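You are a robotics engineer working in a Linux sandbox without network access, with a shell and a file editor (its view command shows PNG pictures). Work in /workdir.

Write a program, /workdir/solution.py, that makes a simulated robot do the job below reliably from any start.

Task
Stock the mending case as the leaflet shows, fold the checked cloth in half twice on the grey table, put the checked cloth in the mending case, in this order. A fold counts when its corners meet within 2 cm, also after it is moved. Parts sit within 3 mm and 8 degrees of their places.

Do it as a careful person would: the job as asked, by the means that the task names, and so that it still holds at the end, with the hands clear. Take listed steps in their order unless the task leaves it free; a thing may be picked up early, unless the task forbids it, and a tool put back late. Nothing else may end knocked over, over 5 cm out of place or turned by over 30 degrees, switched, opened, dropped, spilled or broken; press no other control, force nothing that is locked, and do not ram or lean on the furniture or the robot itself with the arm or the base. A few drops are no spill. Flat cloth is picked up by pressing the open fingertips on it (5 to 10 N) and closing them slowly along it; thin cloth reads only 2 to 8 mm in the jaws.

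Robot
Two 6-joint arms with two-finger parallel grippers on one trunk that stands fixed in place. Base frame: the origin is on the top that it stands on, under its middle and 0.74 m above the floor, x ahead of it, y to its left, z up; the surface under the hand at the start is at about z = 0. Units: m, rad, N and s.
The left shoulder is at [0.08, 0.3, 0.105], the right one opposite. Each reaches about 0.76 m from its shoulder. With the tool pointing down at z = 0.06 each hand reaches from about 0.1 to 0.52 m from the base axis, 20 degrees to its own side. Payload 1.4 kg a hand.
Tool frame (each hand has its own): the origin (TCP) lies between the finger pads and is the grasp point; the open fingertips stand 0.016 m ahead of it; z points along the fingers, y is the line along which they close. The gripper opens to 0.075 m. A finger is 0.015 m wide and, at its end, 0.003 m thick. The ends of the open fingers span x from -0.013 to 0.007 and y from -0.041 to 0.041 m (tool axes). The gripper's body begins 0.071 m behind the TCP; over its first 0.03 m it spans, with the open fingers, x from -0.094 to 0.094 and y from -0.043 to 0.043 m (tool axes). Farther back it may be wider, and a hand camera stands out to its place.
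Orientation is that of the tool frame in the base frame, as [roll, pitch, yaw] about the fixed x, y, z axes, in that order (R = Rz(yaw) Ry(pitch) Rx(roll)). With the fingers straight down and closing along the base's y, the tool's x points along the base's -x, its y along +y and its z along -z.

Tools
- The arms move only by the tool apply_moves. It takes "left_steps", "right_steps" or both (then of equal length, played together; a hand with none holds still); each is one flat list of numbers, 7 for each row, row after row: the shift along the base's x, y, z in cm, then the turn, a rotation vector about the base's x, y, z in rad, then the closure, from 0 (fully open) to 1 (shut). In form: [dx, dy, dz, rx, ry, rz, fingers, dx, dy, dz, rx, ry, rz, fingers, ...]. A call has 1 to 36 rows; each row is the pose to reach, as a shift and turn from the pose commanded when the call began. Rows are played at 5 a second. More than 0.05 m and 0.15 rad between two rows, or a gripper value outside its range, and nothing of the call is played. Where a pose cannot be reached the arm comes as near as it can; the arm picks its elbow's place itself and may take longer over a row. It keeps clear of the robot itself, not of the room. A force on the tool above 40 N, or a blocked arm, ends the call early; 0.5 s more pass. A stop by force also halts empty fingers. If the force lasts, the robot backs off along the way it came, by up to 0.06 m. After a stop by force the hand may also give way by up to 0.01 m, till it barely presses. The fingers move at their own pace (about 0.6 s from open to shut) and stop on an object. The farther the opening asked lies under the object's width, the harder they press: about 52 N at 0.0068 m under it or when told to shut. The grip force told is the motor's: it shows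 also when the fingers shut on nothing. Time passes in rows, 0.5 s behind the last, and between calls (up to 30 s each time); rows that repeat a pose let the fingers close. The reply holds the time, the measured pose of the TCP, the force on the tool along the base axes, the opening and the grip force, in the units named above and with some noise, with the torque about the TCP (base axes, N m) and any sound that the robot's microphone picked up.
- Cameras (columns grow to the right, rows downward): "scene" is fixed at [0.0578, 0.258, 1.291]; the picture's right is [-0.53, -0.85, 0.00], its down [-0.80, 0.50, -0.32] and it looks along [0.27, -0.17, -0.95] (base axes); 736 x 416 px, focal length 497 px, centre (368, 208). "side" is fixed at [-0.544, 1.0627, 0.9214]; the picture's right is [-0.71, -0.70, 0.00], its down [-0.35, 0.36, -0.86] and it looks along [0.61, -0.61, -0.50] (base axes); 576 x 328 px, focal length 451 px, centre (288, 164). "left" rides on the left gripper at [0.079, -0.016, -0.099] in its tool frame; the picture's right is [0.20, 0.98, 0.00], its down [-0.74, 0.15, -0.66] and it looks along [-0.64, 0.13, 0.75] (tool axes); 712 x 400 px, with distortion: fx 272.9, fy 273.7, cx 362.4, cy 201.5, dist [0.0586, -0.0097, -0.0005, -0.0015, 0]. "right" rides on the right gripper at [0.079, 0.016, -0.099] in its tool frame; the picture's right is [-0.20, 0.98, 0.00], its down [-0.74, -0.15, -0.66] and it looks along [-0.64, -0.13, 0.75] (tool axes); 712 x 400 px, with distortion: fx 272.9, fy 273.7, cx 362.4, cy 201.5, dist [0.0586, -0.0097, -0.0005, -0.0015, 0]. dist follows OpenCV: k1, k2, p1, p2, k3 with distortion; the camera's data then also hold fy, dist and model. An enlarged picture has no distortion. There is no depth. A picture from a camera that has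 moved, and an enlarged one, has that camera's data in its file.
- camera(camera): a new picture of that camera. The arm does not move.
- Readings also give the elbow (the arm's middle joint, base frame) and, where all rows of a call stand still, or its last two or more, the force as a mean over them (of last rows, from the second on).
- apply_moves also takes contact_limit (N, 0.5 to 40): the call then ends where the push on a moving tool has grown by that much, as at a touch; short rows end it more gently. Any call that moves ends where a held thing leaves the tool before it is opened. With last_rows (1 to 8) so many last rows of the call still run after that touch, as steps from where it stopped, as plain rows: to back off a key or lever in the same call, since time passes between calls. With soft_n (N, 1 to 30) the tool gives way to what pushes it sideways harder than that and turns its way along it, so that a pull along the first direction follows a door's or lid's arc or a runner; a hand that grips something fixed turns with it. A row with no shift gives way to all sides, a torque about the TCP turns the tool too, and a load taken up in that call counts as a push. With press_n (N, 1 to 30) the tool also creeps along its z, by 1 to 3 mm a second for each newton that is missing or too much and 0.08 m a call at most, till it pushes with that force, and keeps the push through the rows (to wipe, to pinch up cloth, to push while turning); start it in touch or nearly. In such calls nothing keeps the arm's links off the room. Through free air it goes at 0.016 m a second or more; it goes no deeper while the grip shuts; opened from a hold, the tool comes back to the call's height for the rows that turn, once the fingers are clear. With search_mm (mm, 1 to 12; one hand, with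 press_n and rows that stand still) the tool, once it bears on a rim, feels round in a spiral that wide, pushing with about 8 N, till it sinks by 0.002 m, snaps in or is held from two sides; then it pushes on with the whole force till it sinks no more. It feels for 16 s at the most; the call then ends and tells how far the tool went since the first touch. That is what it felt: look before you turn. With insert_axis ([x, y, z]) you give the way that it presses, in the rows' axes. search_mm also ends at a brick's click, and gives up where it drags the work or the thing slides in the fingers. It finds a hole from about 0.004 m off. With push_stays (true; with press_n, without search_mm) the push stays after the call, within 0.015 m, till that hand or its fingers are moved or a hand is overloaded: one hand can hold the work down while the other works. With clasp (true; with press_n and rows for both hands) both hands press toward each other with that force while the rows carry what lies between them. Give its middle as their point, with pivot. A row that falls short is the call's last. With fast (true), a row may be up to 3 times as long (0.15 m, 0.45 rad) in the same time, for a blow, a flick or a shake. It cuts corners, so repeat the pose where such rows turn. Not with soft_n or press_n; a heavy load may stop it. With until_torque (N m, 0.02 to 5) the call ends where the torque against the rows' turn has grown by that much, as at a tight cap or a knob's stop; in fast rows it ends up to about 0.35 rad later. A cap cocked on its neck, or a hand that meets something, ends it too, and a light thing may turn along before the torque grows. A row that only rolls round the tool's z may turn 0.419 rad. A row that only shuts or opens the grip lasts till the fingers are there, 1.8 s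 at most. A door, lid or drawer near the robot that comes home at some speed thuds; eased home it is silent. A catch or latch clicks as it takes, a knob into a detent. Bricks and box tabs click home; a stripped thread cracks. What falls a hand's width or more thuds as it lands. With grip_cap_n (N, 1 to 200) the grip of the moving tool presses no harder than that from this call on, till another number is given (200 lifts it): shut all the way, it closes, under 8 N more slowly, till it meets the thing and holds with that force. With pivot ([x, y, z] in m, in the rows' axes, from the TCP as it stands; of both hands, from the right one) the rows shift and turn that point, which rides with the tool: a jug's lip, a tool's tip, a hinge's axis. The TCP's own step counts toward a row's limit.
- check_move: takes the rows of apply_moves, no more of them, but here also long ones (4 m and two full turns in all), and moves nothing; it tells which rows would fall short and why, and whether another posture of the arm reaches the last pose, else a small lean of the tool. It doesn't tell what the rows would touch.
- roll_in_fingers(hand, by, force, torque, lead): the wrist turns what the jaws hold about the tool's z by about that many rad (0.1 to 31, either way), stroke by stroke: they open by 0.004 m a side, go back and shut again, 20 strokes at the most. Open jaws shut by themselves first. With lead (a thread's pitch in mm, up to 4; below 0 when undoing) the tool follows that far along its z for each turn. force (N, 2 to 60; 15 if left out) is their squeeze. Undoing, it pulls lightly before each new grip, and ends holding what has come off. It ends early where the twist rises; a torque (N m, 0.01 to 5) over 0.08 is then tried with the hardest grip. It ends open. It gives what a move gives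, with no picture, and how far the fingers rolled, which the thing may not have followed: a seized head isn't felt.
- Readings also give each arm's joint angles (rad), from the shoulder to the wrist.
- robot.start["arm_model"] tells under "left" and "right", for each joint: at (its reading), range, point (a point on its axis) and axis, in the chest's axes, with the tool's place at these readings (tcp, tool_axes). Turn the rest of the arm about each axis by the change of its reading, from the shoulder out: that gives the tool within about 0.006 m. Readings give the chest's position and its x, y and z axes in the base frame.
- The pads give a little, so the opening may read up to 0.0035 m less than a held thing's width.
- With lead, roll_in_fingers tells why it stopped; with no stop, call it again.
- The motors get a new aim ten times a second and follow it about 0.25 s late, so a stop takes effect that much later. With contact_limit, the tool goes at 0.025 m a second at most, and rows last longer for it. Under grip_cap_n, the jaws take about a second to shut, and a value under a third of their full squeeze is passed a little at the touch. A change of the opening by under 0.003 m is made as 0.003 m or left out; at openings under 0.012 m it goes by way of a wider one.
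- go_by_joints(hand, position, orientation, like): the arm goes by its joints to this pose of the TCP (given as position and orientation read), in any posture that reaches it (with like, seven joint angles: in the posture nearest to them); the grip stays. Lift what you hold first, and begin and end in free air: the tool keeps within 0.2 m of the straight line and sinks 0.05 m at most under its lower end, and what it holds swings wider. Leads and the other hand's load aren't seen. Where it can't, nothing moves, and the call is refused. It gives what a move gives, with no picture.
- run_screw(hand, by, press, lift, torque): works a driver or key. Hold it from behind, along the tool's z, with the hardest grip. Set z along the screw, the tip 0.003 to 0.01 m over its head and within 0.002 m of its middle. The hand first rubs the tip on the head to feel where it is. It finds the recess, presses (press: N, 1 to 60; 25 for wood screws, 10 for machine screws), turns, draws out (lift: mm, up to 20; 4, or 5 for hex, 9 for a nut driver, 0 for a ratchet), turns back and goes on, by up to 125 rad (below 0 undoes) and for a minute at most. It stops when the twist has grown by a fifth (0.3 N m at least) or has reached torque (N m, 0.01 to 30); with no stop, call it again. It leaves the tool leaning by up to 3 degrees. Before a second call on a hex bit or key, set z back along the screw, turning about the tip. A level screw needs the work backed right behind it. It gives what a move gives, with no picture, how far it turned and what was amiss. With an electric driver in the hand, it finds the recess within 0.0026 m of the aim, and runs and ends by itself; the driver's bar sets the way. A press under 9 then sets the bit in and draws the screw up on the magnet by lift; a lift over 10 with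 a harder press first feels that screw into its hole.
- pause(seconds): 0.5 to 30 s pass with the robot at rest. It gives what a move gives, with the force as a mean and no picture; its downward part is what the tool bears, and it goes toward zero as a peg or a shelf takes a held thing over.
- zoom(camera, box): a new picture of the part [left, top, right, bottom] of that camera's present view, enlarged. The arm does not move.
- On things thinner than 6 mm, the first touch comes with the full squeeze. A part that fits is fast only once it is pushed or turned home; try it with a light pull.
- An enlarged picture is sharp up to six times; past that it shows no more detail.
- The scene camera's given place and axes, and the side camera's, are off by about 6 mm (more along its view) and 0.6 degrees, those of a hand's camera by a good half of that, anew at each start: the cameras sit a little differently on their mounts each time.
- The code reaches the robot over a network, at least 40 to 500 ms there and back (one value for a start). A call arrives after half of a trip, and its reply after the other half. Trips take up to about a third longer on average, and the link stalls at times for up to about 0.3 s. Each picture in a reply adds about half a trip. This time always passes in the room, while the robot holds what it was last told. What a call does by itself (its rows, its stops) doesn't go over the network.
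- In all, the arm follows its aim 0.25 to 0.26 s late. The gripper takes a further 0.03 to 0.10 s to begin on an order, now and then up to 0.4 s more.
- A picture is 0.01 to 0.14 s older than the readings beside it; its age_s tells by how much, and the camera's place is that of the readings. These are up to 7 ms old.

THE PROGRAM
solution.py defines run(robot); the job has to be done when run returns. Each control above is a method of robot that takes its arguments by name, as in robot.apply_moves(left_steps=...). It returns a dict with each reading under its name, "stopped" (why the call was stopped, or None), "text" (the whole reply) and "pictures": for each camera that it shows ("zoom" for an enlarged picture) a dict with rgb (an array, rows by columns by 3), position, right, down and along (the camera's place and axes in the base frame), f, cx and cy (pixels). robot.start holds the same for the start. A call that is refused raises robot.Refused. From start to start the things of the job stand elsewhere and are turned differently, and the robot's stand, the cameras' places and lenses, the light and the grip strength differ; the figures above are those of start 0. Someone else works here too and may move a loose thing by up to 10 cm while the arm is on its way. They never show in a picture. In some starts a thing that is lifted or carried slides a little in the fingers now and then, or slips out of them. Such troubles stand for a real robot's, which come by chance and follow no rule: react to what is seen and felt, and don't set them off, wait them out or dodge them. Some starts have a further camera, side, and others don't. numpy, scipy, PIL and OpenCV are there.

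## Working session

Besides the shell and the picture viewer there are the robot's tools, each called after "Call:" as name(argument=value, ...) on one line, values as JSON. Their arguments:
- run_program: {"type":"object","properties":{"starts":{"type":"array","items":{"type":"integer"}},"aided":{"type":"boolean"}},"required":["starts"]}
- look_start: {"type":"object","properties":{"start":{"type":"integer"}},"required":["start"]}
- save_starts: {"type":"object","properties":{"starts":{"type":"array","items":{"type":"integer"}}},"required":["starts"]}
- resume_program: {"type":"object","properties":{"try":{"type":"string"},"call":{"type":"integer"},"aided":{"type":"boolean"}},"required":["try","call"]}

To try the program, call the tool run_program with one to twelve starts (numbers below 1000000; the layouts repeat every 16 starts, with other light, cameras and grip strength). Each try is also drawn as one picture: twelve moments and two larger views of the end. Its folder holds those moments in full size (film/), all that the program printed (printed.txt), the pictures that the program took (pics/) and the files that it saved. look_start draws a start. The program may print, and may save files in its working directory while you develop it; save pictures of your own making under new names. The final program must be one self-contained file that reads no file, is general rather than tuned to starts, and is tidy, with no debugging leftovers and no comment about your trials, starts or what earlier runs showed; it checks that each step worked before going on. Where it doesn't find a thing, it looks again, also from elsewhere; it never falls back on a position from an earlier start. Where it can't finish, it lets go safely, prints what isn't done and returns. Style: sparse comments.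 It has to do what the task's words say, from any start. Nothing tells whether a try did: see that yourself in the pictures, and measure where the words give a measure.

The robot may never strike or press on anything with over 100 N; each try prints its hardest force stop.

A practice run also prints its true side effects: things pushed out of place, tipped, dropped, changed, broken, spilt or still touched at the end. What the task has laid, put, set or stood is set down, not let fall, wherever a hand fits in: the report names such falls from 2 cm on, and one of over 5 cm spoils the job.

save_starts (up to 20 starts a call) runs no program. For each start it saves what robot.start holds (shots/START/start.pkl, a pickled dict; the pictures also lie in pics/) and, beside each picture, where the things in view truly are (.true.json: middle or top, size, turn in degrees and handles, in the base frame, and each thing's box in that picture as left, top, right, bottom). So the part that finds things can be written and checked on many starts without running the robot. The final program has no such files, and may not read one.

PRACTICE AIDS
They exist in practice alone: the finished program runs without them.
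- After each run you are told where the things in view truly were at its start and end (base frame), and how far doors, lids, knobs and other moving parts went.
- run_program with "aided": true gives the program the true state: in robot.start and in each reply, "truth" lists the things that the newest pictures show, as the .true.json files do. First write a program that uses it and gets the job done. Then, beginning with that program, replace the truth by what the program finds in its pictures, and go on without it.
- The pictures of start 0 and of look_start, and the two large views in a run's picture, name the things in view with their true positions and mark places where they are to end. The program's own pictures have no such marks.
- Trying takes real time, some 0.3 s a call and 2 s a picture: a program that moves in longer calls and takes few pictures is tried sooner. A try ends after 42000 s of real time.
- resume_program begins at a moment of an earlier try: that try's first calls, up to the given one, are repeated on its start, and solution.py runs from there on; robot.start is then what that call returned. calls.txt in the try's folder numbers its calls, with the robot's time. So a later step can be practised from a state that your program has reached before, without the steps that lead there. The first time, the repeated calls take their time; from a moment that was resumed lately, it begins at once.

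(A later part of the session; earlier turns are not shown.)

```bash
cd /workdir && grep -A12 "did not close" runs/137_start0/log.txt | tr -s ' ' | cut -c1-330 | head -16; echo; grep -h -B3 -E "TROUBLE.*(short|get there)" runs/136*/log.txt | tr -s ' ' | cut -c1-300 | head -40
```

```text
204 411s TROUBLE thimble the fingers did not close on it
206 415s move r 4 [ 248.4 -147.3 37.3] F [1.7, 0.0, 1.4] gap 0.0168 0.1
207 417s move r 7 [ 228.9 -162. 58.1] F [0.0, 1.2, -1.4] gap 0.0168 0.1 right hand out of reach, approached as far as the arm can: row 5 (row 5: the arm would meet the robot's body; short by 0.013 m and 0.0 rad)
207 417s TROUBLE thimble the right arm fell short
210 422s move r 4 [ 229.1 -161.9 58.4] F [-1.0, -0.3, -0.2] gap 0.0288 0.1
211 423s move r 7 [ 229.1 -161.9 58.4] F [-0.1, -0.1, -0.4] gap 0.0288 0.0 right hand out of reach, approached as far as the arm can: row 1 (row 1: the arm would meet the robot's body; short by 0.009 m and 0.0 rad)
211 423s TROUBLE thimble the right arm fell short
214 428s move r 4 [ 229.1 -161.8 58.4] F [0.4, 0.3, -0.2] gap 0.0408 0.0
215 429s move r 7 [ 229.1 -161.8 58.4] F [-0.3, -0.3, 0.1] gap 0.0408 0.1 right hand out of reach, approached as far as the arm can: row 1 (row 1: the arm would meet the robot's body; short by 0.009 m and 0.0 rad)
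215 429s TROUBLE thimble the right arm fell short
218 434s move r 4 [ 229.1 -161.8 58.4] F [0.8, -0.1, 0.2] gap 0.0528 0.0
219 435s move r 7 [ 229.1 -161.8 58.4] F [-0.2, 1.1, -0.7] gap 0.0528 0.0 right hand out of reach, approached as far as the arm can: row 1 (row 1: the arm would meet the robot's body; short by 0.009 m and 0.0 rad)
219 435s TROUBLE thimble the right arm fell short

139 201s view 48 right check_hold
139 201s held tape measure[ 2.6 0.6 21.2][-0.2 -0. -0.98]0.89
140 202s move r 4 [ 550.1 -318.7 47.5] F [-5.4, -0.2, 0.0] gap 0.0347 22.4
140 202s TROUBLE tape measure the right arm cannot get there
--
187 269s sighted thimble[ 121.3 -247.2 0. ][0. 0. 1.]0.62 thimble[ 123.3 -248.7 0. ][0. 0. 1.]0.57 thimble[ 123.8 -248.7 -4.4][-0. 0. 1.]0.69
188 271s move r 2 [ 133.9 -245.3 71. ] F [0.5, 1.1, 0.9] gap 0.0328 0.0
189 272s move r 15 [ 132.3 -246.3 59.1] F [-0.2, -0.5, 1.6] gap 0.0328 0.1 right hand out of reach, approached as far as the arm can: row 2 (row 2: the arm would meet the robot's body; short by 0.006 m and 0.0 rad)
189 272s TROUBLE thimble the right arm fell short
--
200 287s sighted thimble[ 124.5 -249.3 -4.4][0. 0. 1.]0.62 thimble[ 124.5 -248.8 -4.4][0. 0. 1.]0.67 thimble[ 124.7 -248.8 -4. ][-0. 0. 1.]0.62
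200 287s grasp miss [ 0.7 0.1 -11.4]
201 288s move r 11 [ 128. -247.6 34.9] F [0.6, -0.3, 1.3] gap 0.0328 0.0 right hand out of reach, approached as far as the arm can: row 1 (row 1: the arm would meet the robot's body; short by 0.012 m and 0.0 rad)
201 288s TROUBLE thimble the right arm fell short
--
209 298s sighted thimble[ 124.7 -248.8 -4. ][0. 0. 1.]0.62 thimble[ 124.7 -249.3 -4. ][0. 0. 1.]0.57 thimble[ 124.2 -249. -4.5][-0. 0. 1.]0.67
210 300s move r 2 [ 133.8 -244.8 69.7] F [0.5, -0.5, 0.4] gap 0.0328 0.0
211 301s move r 15 [ 130.6 -246.1 52.8] F [0.3, -0.2, 0.7] gap 0.0328 0.0 right hand out of reach, approached as far as the arm can: row 3 (row 3: the arm would meet the robot's body; short by 0.009 m and 0.0 rad)
211 301s TROUBLE thimble the right arm fell short
--
219 310s sighted thimble[ 124.2 -249. -4.5][0. 0. 1.]0.62 thimble[ 125.2 -249. -4.5][0. 0. 1.]0.58 thimble[ 124.4 -248.8 -4.7][-0. 0. 1.]0.69
220 312s move r 2 [ 134.9 -245.3 70.5] F [0.4, 0.5, 1.3] gap 0.0445 0.1
221 313s move r 15 [ 131.2 -246.2 52.2] F [0.9, -0.8, 1.0] gap 0.0445 0.0 right hand out of reach, approached as far as the arm can: row 3 (row 3: the arm would meet the robot's body; short by 0.008 m and 0.0 rad)
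221 313s TROUBLE thimble the right arm fell short
--
534 762s move r 13 [470.8 26.9 31. ] F [-3.1, -2.8, -0.8] gap 0.04 0.0
535 764s move l 5 [448.9 328.7 14.5] F [-0.3, -0.7, 7.1] gap 0.04 0.1
535 764s move r 5 [468.7 25.6 16.1] F [3.9, 1.8, 9.9] gap 0.04 0.1
535 764s TROUBLE the right arm is too short [('persist', 2167), ('fold_twice', 2078), ('fold', 2070), ('make', 1858), ('take_up', 1787), ('pinch', 1813), ('squeeze', 1723), ('play', 1177)]
--
577 842s move r 13 [462.8 26.2 23.6] F [-2.0, -1.5, -0.4] gap 0.04 0.0
578 844s move l 5 [430.4 328.6 14.5] F [1.5, 0.0, 9.9] gap 0.0398 0.0
578 844s move r 5 [462.7 26. 15.9] F [0.0, 0.1, 7.4] gap 0.0398 0.1
578 844s TROUBLE the right arm is too short [('persist', 2167), ('fold_twice', 2078), ('fold', 2070), ('make', 1858), ('take_up', 1787), ('pinch', 1813), ('squeeze', 1723), ('play', 1177)]
--
605 891s move r 13 [463.1 26.8 27.1] F [-3.4, -2.5, -0.5] gap 0.04 0.0
606 893s move l 5 [430.5 329.1 14.5] F [-1.5, 0.1, 5.4] gap 0.0398 0.0
606 893s move r 5 [461.6 26.2 15.9] F [2.9, 1.4, 10.2] gap 0.0398 0.1
606 893s TROUBLE the right arm is too short [('persist', 2167), ('fold_twice', 2078), ('fold', 2070), ('make', 1858), ('take_up', 1787), ('pinch', 1813), ('squeeze', 1723), ('play', 1177)]
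--
```

```bash
cd /workdir && sed -n 1,50p src/3_room.py; grep -n -A8 "^HAND_BALLS\|^LINK_BALLS" src/1_geometry.py | cut -c1-170 | head -24; for r in 136_start24 136_start26; do ./lg $r 'grasp [0-9]|TROUBLE|PECKS' | cut -c1-130 | grep -B1 -A2 TROUBLE; done
```

```text
# --------------------------------------------------------------- obstacles

def box_distance(points, low, high):
    beyond = np.maximum(np.subtract(low, points), points - high)
    return norm(np.maximum(beyond, 0)) + np.minimum(beyond.max(-1), 0)


def rod_distance(points, foot, axis, radius, length):
    along = (points - foot) @ axis
    aside = np.sqrt(np.maximum(((points - foot) ** 2).sum(-1) - along ** 2, 0)) - radius
    beyond = np.maximum(-along, along - length)
    return (np.hypot(np.maximum(aside, 0), np.maximum(beyond, 0))
            + np.minimum(np.maximum(aside, beyond), 0))


def body_distance(points):
    """Distance to the robot's fixed parts."""
    near = [rod_distance(points, np.array([-.015, 0, 0]), Z, .05, .1),
            rod_distance(points, np.array([-.015, 0, .05]), unit(Z - .15 * X), .04, .9)]
    near += [box_distance(points - flat(place(root)), [-.036, -.1, 0], [.036, .1, .075]) for root in ROOTS.values()]
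    return np.min(near, 0)


def self_clearance(side, joints, balls):
    """Room between a hand and the robot's body, its own shoulder and its upper arm."""
    frames = links(ROOTS[side], joints)
    shoulder = ROOTS[side] @ pose(0 * Z, rot(np.outer(joints[:, 0], Z)))
    points = [apply(frame, balls[:, :3]) for frame in
              (frames[3], inverse(shoulder) @ frames[3], inverse(frames[0]) @ frames[3])]
    near = [body_distance(points[0]),
            box_distance(points[1], [-.04, -.03, -.03], [.06, .03, .027]),
            box_distance(points[2], [-.044, -.026, -.03], [.044, .026, .264])]
    return (np.min(near, 0) - balls[:, 3]).min(-1)


def case_distance(points):
    """Distance to the case, for points in its frame."""
    mirrored = np.stack([points[..., 0], abs(points[..., 1]), points[..., 2]], -1)
    boxes = [([CASE_FRONT, -1, 0], [TRAY_FRONT, CASE_SIDE, BOARD]),
             ([TRAY_FRONT, -1, 0], [CASE_BACK, CASE_SIDE, TRAY_FLOOR]),
             ([TRAY_FRONT, -1, 0], [TRAY_FRONT + WALL, CASE_SIDE, WALL_TOP]),
             ([CASE_BACK - WALL, -1, 0], [CASE_BACK, CASE_SIDE, WALL_TOP]),
             ([TRAY_FRONT, CASE_SIDE - WALL, 0], [CASE_BACK, CASE_SIDE, WALL_TOP])]
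    radii = {'needle tube': .0115, 'thimble': .007, **dict.fromkeys(THREADS, .003)}
    return np.min([box_distance(mirrored, *box) for box in boxes]
                  + [rod_distance(points, flat(np.array(SEATS[name][:3])), Z, radius, SEATS[name][2])
                     for name, radius in radii.items()], 0)

192:HAND_BALLS = np.vstack([
193-    grid(np.linspace(-.083, -.005, 4), np.linspace(-.038, .038, 4), [-.079], [.015]),
194-    grid([-.044], [0], [-.11, -.14, -.166], [.036]),
195-    grid(np.linspace(0, .065, 6), [.013], [-.112], [.008]),
196-    [[.091, .019, -.111, .019]]])
197:LINK_BALLS = (grid([0], [0], np.linspace(0, .264, 9), [.042]),
198-              np.linspace([0, 0, .03, .05], [.245, 0, .06, .04], 7),
199-              np.array([[.045, 0, -.074, .042], [.07, 0, -.074, .032], [.035, 0, -.03, .035]]))
125 187s grasp 52.6 [-1.9392 -0.3568 0.9195 -0.6641 0.0499 0.3468] lean 0.1 0.028
137 204s TROUBLE tape measure the right arm cannot get there
145 216s grasp 53.0 [-2.0143 0.0419 0.579 -0.7968 0.1254 0.5766] lean 0.2 0.028
157 233s TROUBLE tape measure the right arm cannot get there
165 246s grasp 52.9 [-2.0171 -0.0239 0.6528 -0.9239 -0.0745 -0.2968] lean 0.3 0.028
194 288s PECKS tape measure 2
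128 191s grasp 53.2 [-0.4042 0.8729 -0.5511 -0.7029 0.0034 -0.0008] lean 0.4 0.028
144 215s TROUBLE tape measure the right arm cannot get there
152 229s grasp 12.5 [-0.8135 0.2705 0.3578 -0.7119 0.0018 -0.0897] lean 0.1 0.028
175 260s PECKS tape measure 1
186 272s grasp 6.2 [-0.2944 0.8916 -0.6208 -0.3445 -0.0355 -0.3769] lean 0.1 0.028
191 278s TROUBLE thimble it is no longer where it was
198 288s grasp 9.5 [-0.2779 0.5565 -0.0573 -0.5731 -0.0355 -0.373 ] lean 0.1 0.028
221 321s PECKS thimble 1
```

```bash
cd /workdir && ./lg 136_start22 'grasp [0-9]|TROUBLE|PECKS' | cut -c1-130 | grep -B1 -A2 'TROUBLE thim'; cat > t66.py <<'E'
from devlib import *
st=state('136_start22/state_thim.pkl'); arm=st.arm
import re
for l in open('runs/136_start22/log.txt'):
    if ' grasp ' in l and 'lean' in l and 265<int(l.split()[1][:-1])<345:
        j=np.array([[float(x) for x in re.search(r'\[(.*)\]',l)[1].split()]]); hand=np.vstack([finger_balls(.033),HAND_BALLS])
        for jj in (j,j-arm.offsets):
            fr=links(ROOTS['right'],jj); c=np.array([self_clearance('right',jj,h[None])[0] for h in hand])
            w=self_clearance('right',jj,np.c_[apply(inverse(fr[3][0])@fr[2][0],LINK_BALLS[2][:,:3]),LINK_BALLS[2][:,3]])
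            print(round(c.min()*1000),hand[c.argmin()],apply(fr[3][0],hand[c.argmin(),:3]).round(3),'wrist',(w*1000).round(),end=' | ')
        print()
print(arm.offsets, place(arm.root))
E
python3 t66.py
```

```text
182 260s grasp 12.7 [0.558 -0.2775 0.9473 -0.4616 -0.0616 0.2528] lean 0.2 0.016
189 272s TROUBLE thimble the right arm fell short
192 277s grasp 14.0 [0.4815 -0.2756 0.9655 -0.484 -0.071 0.3075] lean 0.2 0.016
201 288s TROUBLE thimble the right arm fell short
204 293s grasp 12.7 [0.5211 -0.2628 0.9551 -0.4839 -0.0616 0.2554] lean 0.2 0.016
211 301s TROUBLE thimble the right arm fell short
214 305s grasp 12.6 [0.5217 -0.2639 0.9581 -0.4858 -0.0614 0.2547] lean 0.2 0.028
221 313s TROUBLE thimble the right arm fell short
224 318s grasp 14.5 [0.4823 -0.0216 0.8672 -0.4387 -0.0945 0.2008] lean 0.4 0.028
252 358s PECKS thimble 1
9 [ 0.0055 -0.043  -0.0592  0.0015] [ 0.139 -0.28   0.083] wrist [107.] | 4 [ 0.052  0.013 -0.112  0.008] [ 0.098 -0.238  0.141] wrist [107.] | 
9 [ 0.052  0.013 -0.112  0.008] [ 0.096 -0.233  0.145] wrist [109.] | 0 [ 0.091  0.019 -0.111  0.019] [ 0.06  -0.248  0.147] wrist [110.] | 
9 [ 0.052  0.013 -0.112  0.008] [ 0.096 -0.233  0.145] wrist [109.] | 0 [ 0.091  0.019 -0.111  0.019] [ 0.06  -0.248  0.147] wrist [109.] | 
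6 [ 0.091  0.019 -0.111  0.019] [ 0.085 -0.23   0.162] wrist [128.] | -5 [ 0.091  0.019 -0.111  0.019] [ 0.087 -0.241  0.157] wrist [129.] | 
[ 0.0035  0.0113 -0.0067  0.0265 -0.0192  0.075 ] [ 0.06   -0.3101  0.1033]
```

```bash
cd /workdir && grep -E "^(3[2-9]|4[0-9]|5[0-4]) " runs/141_start6/log.txt | grep -E "splay|corner|move r|now" | tr -s ' ' | cut -c1-170; grep -h TIGHT runs/141*/log.txt | cut -d' ' -f4-10 | sort | uniq -c | sort -rn | head -20;  grep -n -B1 -A10 "^def finger_balls" src/1_geometry.py; grep -n "^FINGER\|^CASE_\|^TRAY\|^WALL\|^BOARD" src/*.py
```

```text
32 51s splays 0.15 0.51
36 59s move r 4 [ 346.9 -156. 439.6] F [-0.3, 0.4, -1.5] gap 0.04 0.1
38 63s move r 17 [429. 9.6 71.9] F [-2.1, -1.4, -0.2] gap 0.04 0.0
40 66s move r 4 [429. 9.6 71.9] F [-2.6, -1.7, 0.3] gap 0.04 0.0
41 67s move r 5 [465.9 13. 62. ] F [-5.4, -2.4, -1.8] gap 0.04 0.0
42 67s view 6 scene see_corners
43 67s view 7 left see_corners
43 67s corner l pinch 3:-1,-5,1
44 67s view 8 right see_corners
44 67s corner r pinch 2:1,3,1
46 74s move r 13 [459.4 17.3 22.7] F [-1.2, 0.4, 0.3] gap 0.04 0.0
47 76s move r 5 [458.1 15.6 15.7] F [0.4, 0.3, 9.1] gap 0.04 0.1
48 76s now pressed 135,341,2 141,7,1 473,8,1 464,342,1 | 451,324,-1 458,23,2
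51 80s move r 17 {'grip_cap_n': 200} [460.1 14.9 15.1] F [-5.0, -1.6, 8.6] gap 0.003 9.3
52 80s now shut 158,347,2 158,14,1 459,10,1 455,338,3 | 455,324,-1 459,22,1
      2 TIGHT r ['make', 'take_up', 'pinch', 'squeeze'] 8
      2 TIGHT r ['fold', 'make', 'take_up', 'pinch'] 8
      1 TIGHT r ['stow', 'draw_in', 'pinch_peak', 'squeeze'] 8
      1 TIGHT r ['stow', 'draw_in', 'pinch_peak', 'squeeze'] 6
      1 TIGHT r ['stow', 'draw_in', 'pinch_peak', 'squeeze'] 4
      1 TIGHT r ['stow', 'draw_in', 'pinch_peak', 'squeeze'] 2
      1 TIGHT r ['stow', 'draw_in', 'pinch_peak', 'squeeze'] 11
      1 TIGHT r ['stow', 'draw_in', 'pinch_peak', 'squeeze'] 1
      1 TIGHT r ['stow', 'draw_in', 'pinch_peak', 'squeeze'] -15
      1 TIGHT r ['stow', 'draw_in', 'pinch_peak', 'follow'] 6
      1 TIGHT r ['stow', 'draw_in', 'pinch_peak', 'follow'] 3
      1 TIGHT r ['stow', 'draw_in', 'pinch_peak', 'follow'] 2
      1 TIGHT r ['stow', 'draw_in', 'pinch_peak', 'follow'] 0
      1 TIGHT r ['stow', 'draw_in', 'pinch_peak', 'follow'] -3
      1 TIGHT r ['stow', 'draw_in', 'pinch_peak', 'follow'] -2
      1 TIGHT r ['stow', 'draw_in', 'pinch_peak', 'follow'] -17
      1 TIGHT r ['stow', 'draw_in', 'pinch_peak', 'carry'] -4
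      1 TIGHT r ['stand_aside', 'go_to_any', 'travel', 'follow'] -32
      1 TIGHT r ['stand_aside', 'go_to_any', 'travel', 'follow'] -30
      1 TIGHT r ['stand_aside', 'go_to_any', 'travel', 'follow'] -29
182-
183:def finger_balls(gap):
184-    """Balls (x, y, z, radius) along the rims of both fingers, in the tool frame."""
185-    rim = np.vstack([np.linspace(a, b, int(norm(b - a) / .007) + 1, endpoint=False)
186-                     for a, b in zip(FINGER[:-1], FINGER[1:])])
187-    inset = np.c_[np.clip(rim[:, 0], -.094, .0055), np.minimum(rim[:, 1], TIP - .0015)]
188-    return np.array([[x, side * (gap / 2 + y), z, .0015] for x, z in inset for side in (1, -1)
189-                     for y in (.0015, finger_thickness(z) - .0015)])
190-
191-
192-HAND_BALLS = np.vstack([
193-    grid(np.linspace(-.083, -.005, 4), np.linspace(-.038, .038, 4), [-.079], [.015]),
src/1_geometry.py:179:FINGER = np.array([[.007, -.066], [.007, TIP], [-.005, TIP], [-.049, -.027], [-.097, -.049],
src/2_vision.py:187:BOARD, WALL_TOP, TRAY_FLOOR = .011, .026, .005
src/2_vision.py:188:CASE_FRONT, CASE_BACK, CASE_SIDE, TRAY_FRONT, WALL = -.023, .297, .117, .063, .006
src/2_vision.py:189:TRAY_MIDDLE = np.array([.18, 0, TRAY_FLOOR])
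src/2_vision.py:224:CASE_MARKS = case_marks()
```

```bash
cd /workdir && cat > t66.py <<'E'
from devlib import *
f=state('141_start6/state_ready1.pkl'); rig=f.rig; arm=rig.right
F=FirstFold(rig,f.sheet); F.within_reach(); t=F.tool(arm,-.008,0,-.03,.04); print(t.round(3),F.splays[arm])
hand=np.vstack([finger_balls(.04),HAND_BALLS]); P=apply(t,hand[:,:3]); d=rig.room.distance(P)-hand[:,3]; print(d.min(),hand[d.argmin()],P[d.argmin()])
p=arm.pressing(t,9); print(p.round(3), backward(arm.root,t), backward(arm.root,p)); print(DOWN, place(rig.room.case))
E
python3 t66.py; grep -h -B2 -A1 "TIGHT r \['stand_aside" runs/141*/log.txt | cut -c1-200 | head -12; grep -H "TIGHT.*-1[57] " runs/141*/log.txt | cut -c1-200
```

```text
[[-0.015 -1.    -0.026  0.466]
 [-0.873  0.     0.488  0.013]
 [-0.488  0.03  -0.872  0.017]
 [ 0.     0.     0.     1.   ]] 0.5099999999999999
0.02210449951271297 [ 0.0055 -0.0311 -0.025   0.0015] [ 0.4976 -0.0041  0.0357]
[[-0.06  -0.993 -0.099  0.45 ]
 [-0.917  0.015  0.398 -0.006]
 [-0.394  0.115 -0.912 -0.021]
 [ 0.     0.     0.     1.   ]] [ 0.5745  0.9031 -0.588  -0.5751 -0.4479 -0.9242] [ 0.5752  0.9593 -0.5548 -0.5364 -0.4086 -0.9254]
[[-1.  0.  0.]
 [ 0.  1.  0.]
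 [ 0.  0. -1.]] [ 0.252 -0.14   0.   ]
2 2s  VAR {'look': 1, 'mid': (-0.14, 0.11, 0.4), 'low': (-0.085, 0.05, 0.35), 'land': (-0.028, -0.028), 'last': ((-0.042, 0.03, 0.35), (-0.028, 0.022, 0.35), (-0.014, 0.02, 0.35), (0, 0.02, 0.35))}
4 5s     move l 13  [219.6 289.1 287.4] F [0.8, -1.4, 2.8] gap 0.075 0.1
5 5s  TIGHT r ['stand_aside', 'go_to_any', 'travel', 'follow'] -29 [ 0.15 -0.72  0.29] own 153 range 0.22
6 11s     move r 23  [ -16.5 -631.4  434. ] F [0.5, -0.8, 1.1] gap 0.075 0.0
--
2 2s  VAR {'look': 1, 'mid': (-0.14, 0.11, 0.4), 'low': (-0.085, 0.05, 0.35), 'land': (-0.028, -0.028), 'last': ((-0.042, 0.03, 0.35), (-0.028, 0.022, 0.35), (-0.014, 0.02, 0.35), (0, 0.02, 0.35))}
4 6s     move l 14  [202.4 382.8 275.5] F [0.9, -1.4, 2.0] gap 0.075 0.0
5 6s  TIGHT r ['stand_aside', 'go_to_any', 'travel', 'follow'] -28 [ 0.15 -0.7   0.29] own 66 range 0.2
6 10s     move r 17  [ 222.  -313.7  279.8] F [-0.6, -0.8, 1.5] gap 0.075 0.0
--
2 2s  VAR {'look': 1, 'mid': (-0.14, 0.11, 0.4), 'low': (-0.085, 0.05, 0.35), 'land': (-0.028, -0.028), 'last': ((-0.042, 0.03, 0.35), (-0.028, 0.022, 0.35), (-0.014, 0.02, 0.35), (0, 0.02, 0.35))}
4 5s     move l 13  [212.6 294.3 284.4] F [0.8, 0.8, 1.1] gap 0.075 0.0
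runs/141_start0/log.txt:249 474s  TIGHT r ['stow', 'draw_in', 'pinch_peak', 'follow'] -17 [ 0.47 -0.03  0.  ] own 167 range 0.5
runs/141_start0/log.txt:250 478s  TIGHT r ['stow', 'draw_in', 'pinch_peak', 'squeeze'] -15 [ 0.47 -0.02  0.  ] own 168 range 0.51
```

```bash
cd /workdir && grep -l "TIGHT r \['stand_aside" runs/141*/log.txt; cat > t66.py <<'E'
from devlib import *
import pickle
f=state('141_start13/state_ready1.pkl'); rig=f.rig; arm=rig.right; r=rig.room
print(place(r.table),place(r.leaflet),heading(r.leaflet[:3,0]), r.far_distance(np.array([[.15,-.7,.29],[.15,-.7,.35],[.1,-.7,.29]])))
E
python3 t66.py; grep -E "^[1-9] " runs/141_start13/log.txt | cut -c1-120 | tail -7
```

```text
runs/141_start13/log.txt
runs/141_start29/log.txt
runs/141_start45/log.txt
runs/141_start61/log.txt
[ 0.303 -0.08   0.   ] [0.552 0.038 0.   ] 0.049999999999999996 [0.0224 0.0224 0.0231]
2 2s  VAR {'look': 1, 'mid': (-0.14, 0.11, 0.4), 'low': (-0.085, 0.05, 0.35), 'land': (-0.028, -0.028), 'last': ((-0.042
4 5s     move l 13  [219.6 289.1 287.4] F [0.8, -1.4, 2.8] gap 0.075 0.1
5 5s  TIGHT r ['stand_aside', 'go_to_any', 'travel', 'follow'] -29 [ 0.15 -0.72  0.29] own 153 range 0.22
6 11s     move r 23  [ -16.5 -631.4  434. ] F [0.5, -0.8, 1.1] gap 0.075 0.0
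7 11s     view 0 scene survey
9 15s     move l 11  [174.  402.5 285.1] F [-1.4, 1.1, 0.9] gap 0.075 0.1
```

```bash
cd /workdir && cat > t66.py <<'E'
from devlib import *
import pickle
f=state('141_start13/state_ready1.pkl'); rig=f.rig; arm=rig.right; r=rig.room
rig.reading=pickle.load(open('shots/13/start.pkl','rb'))
for a in rig.arms: a.take_reading(); a.aim=a.read_pose; a.opening=OPEN
rig.allows=lambda w:True
def fol(t,*a,**k):
    print(len(t),(arm.clearance(t)*1000).round()); print(place(np.array(t))[::4].round(2))
arm.follow=fol
print(arm.clearance([arm.tool]))
arm.stand_aside(r.free_spots(.05))
E
python3 t66.py; python3 - <<'E'
import re
L=open('/workdir/runs/141_start13/calls.txt').read().split('\n')
for l in L[:9]: print(l[:200])
E
```

```text
[-0.0337]
23 [-29. -20.  -8.  -5.  -7. -11. -13. -14. -13. -10.  -5.   2.  10.  21.  33.  46.  53.  55.  59.  63.  67.  67.  67.]
[[ 0.09 -0.66  0.12]
 [ 0.07 -0.66  0.19]
 [ 0.05 -0.67  0.25]
 [ 0.02 -0.67  0.32]
 [-0.   -0.65  0.38]
 [-0.01 -0.63  0.43]]
1 0.8 s go_by_joints
2 1.7 s go_by_joints
3 2.0 s check_move
4 5.3 s apply_moves
5 5.7 s check_move
6 11.0 s apply_moves
7 11.2 s zoom
8 11.7 s check_move
9 14.6 s apply_moves
```

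```bash
cd /workdir
cat > e.py <<'E'
from ed import *
f='6_stock.py'
sub(f,'''        if self.fallen:
            parts += find_fallen''','''        if self.fallen and not self.known(self.fallen.name):
            parts += find_fallen''')
sub(f,'''    def detect(self, view, spots):''','''    def known(self, name):
        return next((part for part in self.room.parts if part.known and part.name == name), None)

    def detect(self, view, spots):''')
sub(f,'''        if not self.fallen:
            near &=''','''        if not self.fallen or self.known(self.fallen.name):
            near &=''')
between(f,"        if found and found[0].merit > .42:","\n    def find(",'''        sure = [new for new in found if new.merit > (.42 if new is found[0] else .55) and (new.upright or new is found[0])]
        for new in sure[::-1]:
            for old in self.room.parts:
                old.known &= old.name != new.name
            self.room.parts[:] = [old for old in self.room.parts if norm(old.middle - new.middle) > .017
                                  and (old.upright or old.known or old.merit > new.merit - .1)] + [new]
            new.known = True
''')
sub(f,'''            for part in self.room.parts:
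                if part.known and part.name == name:
                    return part
''','''            if self.known(name):
                return self.known(name)
''')
between(f,"        if part.upright:\n            turns, point = span(2","        tools = pose(point",'''        point = part.foot + (part.shape.reach + TIP - PINCH[2]) * Z if part.upright else part.middle + .003 * Z
        turns = span(2 if part.upright else 3.1, .1)
        turns, leans = grid(turns[abs(hand_down(outward + turns)[:, :, 1] @ part.axis) < .45], leans).T
        matrices = hand_down(outward + turns, leans)
''')
sub(f,'''            costs += 40 * abs(standing_lean(part.axis @ matrices) - .15)''','''            axes = part.axis @ matrices
            costs += 40 * abs(standing_lean(axes) - .15) + 30 * abs(axes[:, 1])''')
between(f,"    def choose_grasp(","    def sight(",'''    def grasps(self, part):
        """Grasps and their openings, first those in which the part can go straight to its seat."""
        for all_leans in (np.arange(-.5, .81, .1), np.arange(-.55, 1, .025)):
            _, leans, costs = self.holds(Part(part.name, self.seat(part.name)), all_leans, .008, part)
            seat_costs = dict(zip(leans[::-1], costs[::-1]))
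            options = [(cost + seat_costs.get(lean, 50) + .02 / spare + self.failures * self.rig.random.uniform(0, 4), tool, spare)
                       for spare in (.028, .016) for tool, lean, cost in zip(*self.holds(part, all_leans, spare, part))]
            for cost, tool, spare in sorted(options, key=lambda option: option[0]):
                yield tool, part.shape.width + spare

    def approach(self, part):
        """Bring the open hand behind a grasp that the robot's own check passes, and return that grasp."""
        arm, refused = self.arm, []
        for grasp, opening in self.grasps(part):
            if len(refused) < 10 and all(norm(rotvec(grasp @ inverse(other))) > .12 for other in refused):
                dev('grasp', backward(self.arm.root, grasp), 'lean', np.arccos(min(1, -grasp[2, 2])), opening)  #D
                arm.set_opening(opening)
                if arm.gets_to(backed(grasp, .05)) and self.rig.allows({arm: line(arm.goal, shifted(grasp, -.003 * Z), .01)}):
                    return grasp
                refused.append(grasp)
        raise Trouble('it cannot be reached')

''')
sub(f,'''        grasp, opening = self.choose_grasp(part)
        arm.set_opening(opening)
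        arm.travel(backed(grasp, .05))
''','''        grasp = self.approach(part)
''')
sub(f,"for cost, tool, spare in sorted(","for _, tool, spare in sorted(")
sub(f,'''        self.recover()
        return f'set the''','''        with suppress(Trouble):
            self.recover()
        return f'set the''')
f='5_robot.py'
between(f,"    def go_to_any(","    def stand_aside(",'''    def gets_to(self, tool):
        try:
            self.travel(tool)
        except Trouble:
            if self.held and self.halted:
                raise
            return False
        return True

    def go_to_any(self, tools):
        if not any(map(self.gets_to, tools[:8])):
            raise Trouble(f'the {self.side} arm cannot get there')

''')
sub(f,'''        self.glide(end if self.reaches(end, 0) else self.raised(self.goal, distance), .01)''','''        free = self.reaches(end, 0) and self.rig.allows({self: [end]})
        self.glide(end if free else self.raised(self.goal, distance), .01)''')
E
python3 e.py; grep -n "halted" src/*.py; grep -n "def span" -A4 src/1_geometry.py
```

```text
src/5_robot.py:59:        self.held, self.halted = None, False
src/5_robot.py:241:        self.aim, self.halted = self.read_pose, False
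src/5_robot.py:269:            if self.held and self.halted:
src/5_robot.py:374:                    arm.aim, arm.halted = arm.read_pose, True
src/6_stock.py:357:        if norm(place(arm.goal) - place(arm.tool)) > .009 or arm.halted:
src/dev_hooks.py:101:Arm.halted = False
87:def span(reach, step):
88-    return np.arange(-round(reach / step), round(reach / step) + 1) * step
89-
90-
91-def line(start, end, step=.02, turn=.1, rows=1):
```

```bash
cd /workdir && cat > t66.py <<'E'
from devlib import *
ims=[]
for d in ('137_start13','137_start2','137_start9'):
    seen=set()
    for m in runviews(d):
        if m['who'][-1]!='inspect': continue
        v=load(m)
        for c in m['truth']:
            if ('spool' in c['name'] or 'tape' in c['name']) and (c.get('tilt',0) or c.get('tilt_deg',0) or 'lying' in str(c) or 'upside' in str(c)) and (c['name'],str(c.get('middle'))) not in seen:
                seen.add((c['name'],str(c.get('middle')))); ims.append(cv2.resize(bgr(v),(356,200))); last=c
print(len(ims),last if ims else m['truth'][:3])
if ims: ims=(ims+[0*ims[0]]*4)[:len(ims)//4*4+4][:12]; cv2.imwrite('v/a.png',np.vstack([np.hstack(ims[i:i+4]) for i in range(0,len(ims),4)]))
E
python3 t66.py
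```

```text
6 {'name': 'cotton spool', 'centre': [0.201, -0.262, 0.017], 'size': [0.025, 0.025, 0.034], 'yaw': -126.0, 'tilt': 180, 'foot_top_z': [0.0, 0.034]}
```

View /workdir/v/a.png

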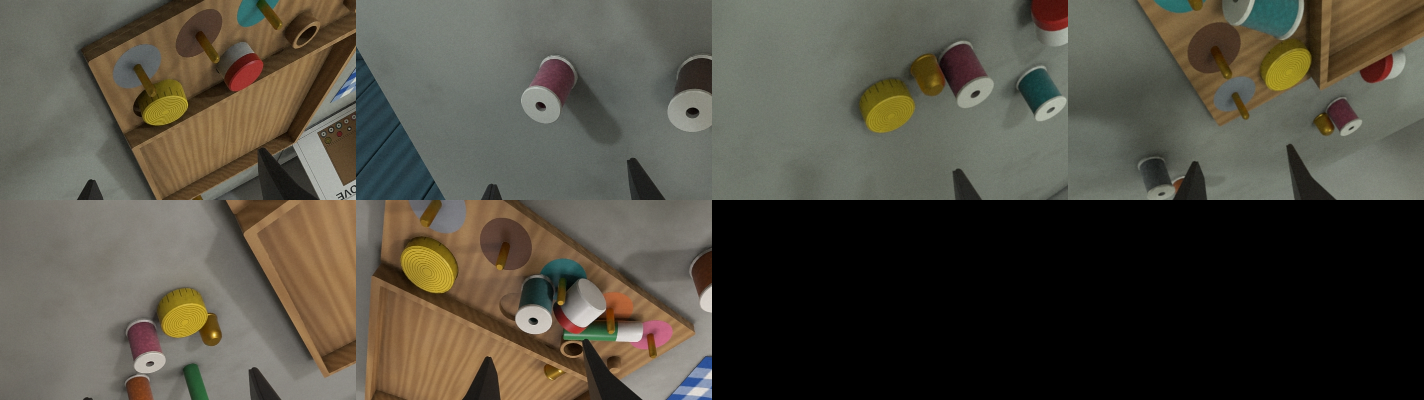

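```bash
cd /workdir && cat > e.py <<'E'
from ed import *
f='5_robot.py'
sub(f,'''            if self.held and self.halted:
                raise
            return False''','''            if self.halted:
                if self.held:
                    raise
                self.retake_aim()
            return False''')
f='4_parts.py'
sub(f,'''    def moved(self, frame):''','''    def righted(self, up):
        """A part that is alike at both ends is taken to stand on the lower one."""
        if self.name in REVERSIBLE and self.axis @ up < 0:
            return Part(self.name, 2 * self.middle - self.foot, -self.axis, self.merit)
        return self

    def moved(self, frame):''')
sub(f,"OFF_YELLOW = ","REVERSIBLE = (*THREADS, 'tape measure')\nOFF_YELLOW = ")
sub(f,"axes[i]), .002))","axes[i]), .002).righted(Z))")
sub(f,"    return [part for part in found if not part.upright]","    return [part for part in found if part.axis[2] < .985]")
f='6_stock.py'
sub(f,'''            axes = part.axis @ matrices
''','''            axes = np.array([part.righted(-matrix[:, 2]).axis @ matrix for matrix in matrices])
''')
sub(f,"arm.held = held = part.moved(inverse(arm.tool))","arm.held = held = part.moved(inverse(arm.tool)).righted(-Z)")
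E
python3 e.py; cat > t67.py <<'E'
from devlib import *
import re,time
for d in ('137_start0','137_start13','137_start2','137_start9'):
    st=state(d+'/state_pin.pkl'); V=runviews(d); last=None
    for l in open(f'runs/{d}/log.txt'):
        m=re.search(r'view (\d+) right',l)
        if m: k=int(m[1])
        m=re.search(r'inspected .*?\d\.\d\d \[([a-z ]+)\[([^\]]*)\]\[([^\]]*)\]',l)
        if m: new=Part(m[1],np.array(m[2].split(),float)/1000,unit(np.array(m[3].split(),float))).righted(Z)
        m=re.search('TROUBLE (.*) it cannot be reached',l)
        if m and m[1]!=last:
            last=m[1]; st.room.parts=[Part(n,f,a) for n,f,a,kn in V[k]['parts'] if (a[2]>.97 or kn) and norm(f-new.foot)>.015]+[new]; st.rig.room.case=V[k]['case']
            t=time.time(); g=next(st.grasps(new),None)
            print(d[9:],new,None if g is None else ('stand %.2f'%standing_lean(new.moved(inverse(g[0])).righted(-Z).axis)),'%.1fs'%(time.time()-t))
E
python3 build.py; python3 t67.py
```

```text
2462 lines
0 pin pot[ 310.4 -168.8   20. ][-0.5   0.82  0.27]1.00 stand -0.48 1.4s
13 tape measure[ 258.1 -381.4   12.3][ 0.08 -0.2   0.98]1.00 stand 0.17 2.3s
13 thimble[ 270.  -181.6   19.8][ 0.18 -0.98 -0.03]1.00 None 7.4s
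13 needle tube[ 486.6 -317.9   10.3][-0.87  0.5  -0.04]1.00 None 5.6s
13 pink[ 221.2 -219.9   13.6][-0.56 -0.13  0.82]1.00 stand 0.13 1.6s
13 grey[ 336.4 -398.1    3.3][-0.05  0.06  1.  ]1.00 stand 0.16 2.3s
13 brown[ 146.8 -321.6   14.1][ 0.13 -0.99  0.01]1.00 stand 1.06 1.2s
2 pin pot[ 367.3 -518.2   12.3][-0.89  0.46  0.03]1.00 stand -1.34 0.9s
2 needle tube[ 708.5 -352.2    4.9][-0.68  0.73  0.01]1.00 None 3.8s
2 teal[ 223.9 -369.4   11.5][0.04 0.56 0.83]1.00 stand 0.11 1.7s
2 orange[ 258.5 -348.2   22.2][-0.71 -0.7   0.04]1.00 stand -0.73 1.3s
2 pink[ 327.  -498.7    4.7][ 0.01 -0.59  0.81]1.00 None 8.5s
9 pin pot[ 246.2 -314.3   21.9][ 0.99 -0.06  0.14]1.00 stand 1.43 1.1s
9 thimble[ 347.  -273.8   12. ][-0.1  -0.99 -0.11]1.00 stand 1.58 1.4s
9 needle tube[ 287.8 -314.4   15.4][-0.59  0.81  0.  ]1.00 None 6.7s
9 teal[ -25.5 -739.4   10.4][-0.98  0.18  0.03]1.00 None 7.1s
9 orange[ 252.9 -381.4   15.7][-0.47  0.33  0.82]1.00 stand -0.26 1.4s
9 grey[ 225.4 -491.1   10.5][0.26 0.96 0.07]1.00 stand 1.14 1.2s
```

```bash
cd /workdir && cat > e.py <<'E'
from ed import *
f='6_stock.py'
sub(f,'''        for part in parts:
            if part.name in THREADS:''','''        for part in parts:
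            sunk = self.room.grounded(part.middle)[2] + part.shape.resting_height(part.axis) - part.middle[2]
            part.foot = part.foot + (view.eye - part.middle) * sunk.clip(0) / (view.eye - part.middle)[2]
            if part.name in THREADS:''')
sub(f,'''        order = [i for i in np.argsort(.4 * abs(turns) + .02 / np.clip(room, 1e-4, .012)) if room[i] > -.001]''','''        # What the hand cannot tip far enough is set down crosswise, to be taken from its other end.
        strain = abs(abs(turns) - 1.6 * (standing_lean(held.axis) < -.7))
        order = [i for i in np.argsort(.4 * strain + .02 / np.clip(room, 1e-4, .012)) if room[i] > -.001]''')
E
python3 e.py; echo 'VAR={}' > x/var.py; python3 bx.py x/var.py x/c18.py && python3 -u mock.py 0 13 2>&1 | grep -v TIGHT | cut -c1-150; cat > x/full.py <<'E'
T.update(now=1)
E
python3 build.py x/full.py; tail -5 solution.py; cat build.py
```

```text
2489 lines
== 0
16 27s  slide [0.3    0.1698 0.    ] -0.2 left right [0.33 0.34 0.29 0.29] [0.33 0.1  0.25 0.06] expect sheet [307. 174.] 0.02 [340. 340.] 0.93
67 151s  slide [0.285  0.1348 0.    ] -1.5708 left right [0.32 0.3  0.4  0.13] [0.32 0.06 0.16 0.13] expect sheet [288. 135.] -1.50 [166. 333.] 1.00
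123 286s  slide [0.4243 0.1348 0.    ] -1.5708 left [0.34 0.22 0.5  0.14] expect sheet [448. 126.] -1.51 [166. 166.] 1.00
== 13
17 31s  slide [0.3    0.0743 0.    ] -0.2 left right [0.26 0.18 0.27 0.2 ] [ 0.26 -0.06  0.22 -0.03] expect sheet [303.  71.] 0.04 [340. 340.] 0.93
66 149s  slide [0.285  0.0393 0.    ] -1.5708 left right [0.32 0.21 0.4  0.04] [ 0.32 -0.03  0.16  0.04] expect sheet [288.  40.] -1.50 [166. 333.] 1.
122 281s  slide [ 0.3769 -0.0264  0.    ] -1.5708 left [ 0.39  0.12  0.43 -0.05] expect sheet [379. -23.] -1.51 [166. 166.] 1.00
2468 lines
Arm.halted = False
def dev_step(fold):
    fold.rig.look(fold.corners[fold.rig.right] + grid([-.06, .19], [-.05, .2], [0])); [arm.look() for arm in fold.arms]

T.update(now=1)
"""build.py final | build.py [main.py [state.pkl]]"""
import glob,sys,re,base64,zlib
src=''.join(open(f).read() for f in sorted(glob.glob('/workdir/src/[0-9]*.py')))
if sys.argv[1:]==['final']:
    src=''.join(l for l in src.splitlines(True) if not l.rstrip().endswith('#D'))
else:
    src+=open('/workdir/src/dev_hooks.py').read()
    for f in sys.argv[1:]:
        if f.endswith('.pkl'): src+=f"\nimport base64,zlib\nSTATE=zlib.decompress(base64.b64decode({base64.b64encode(zlib.compress(open(f,'rb').read()))!r}))\n"
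        else: src+='\n'+open(f).read()
compile(src,'solution.py','exec')
open('/workdir/solution.py','w').write(src); print(src.count('\n'),'lines')
```

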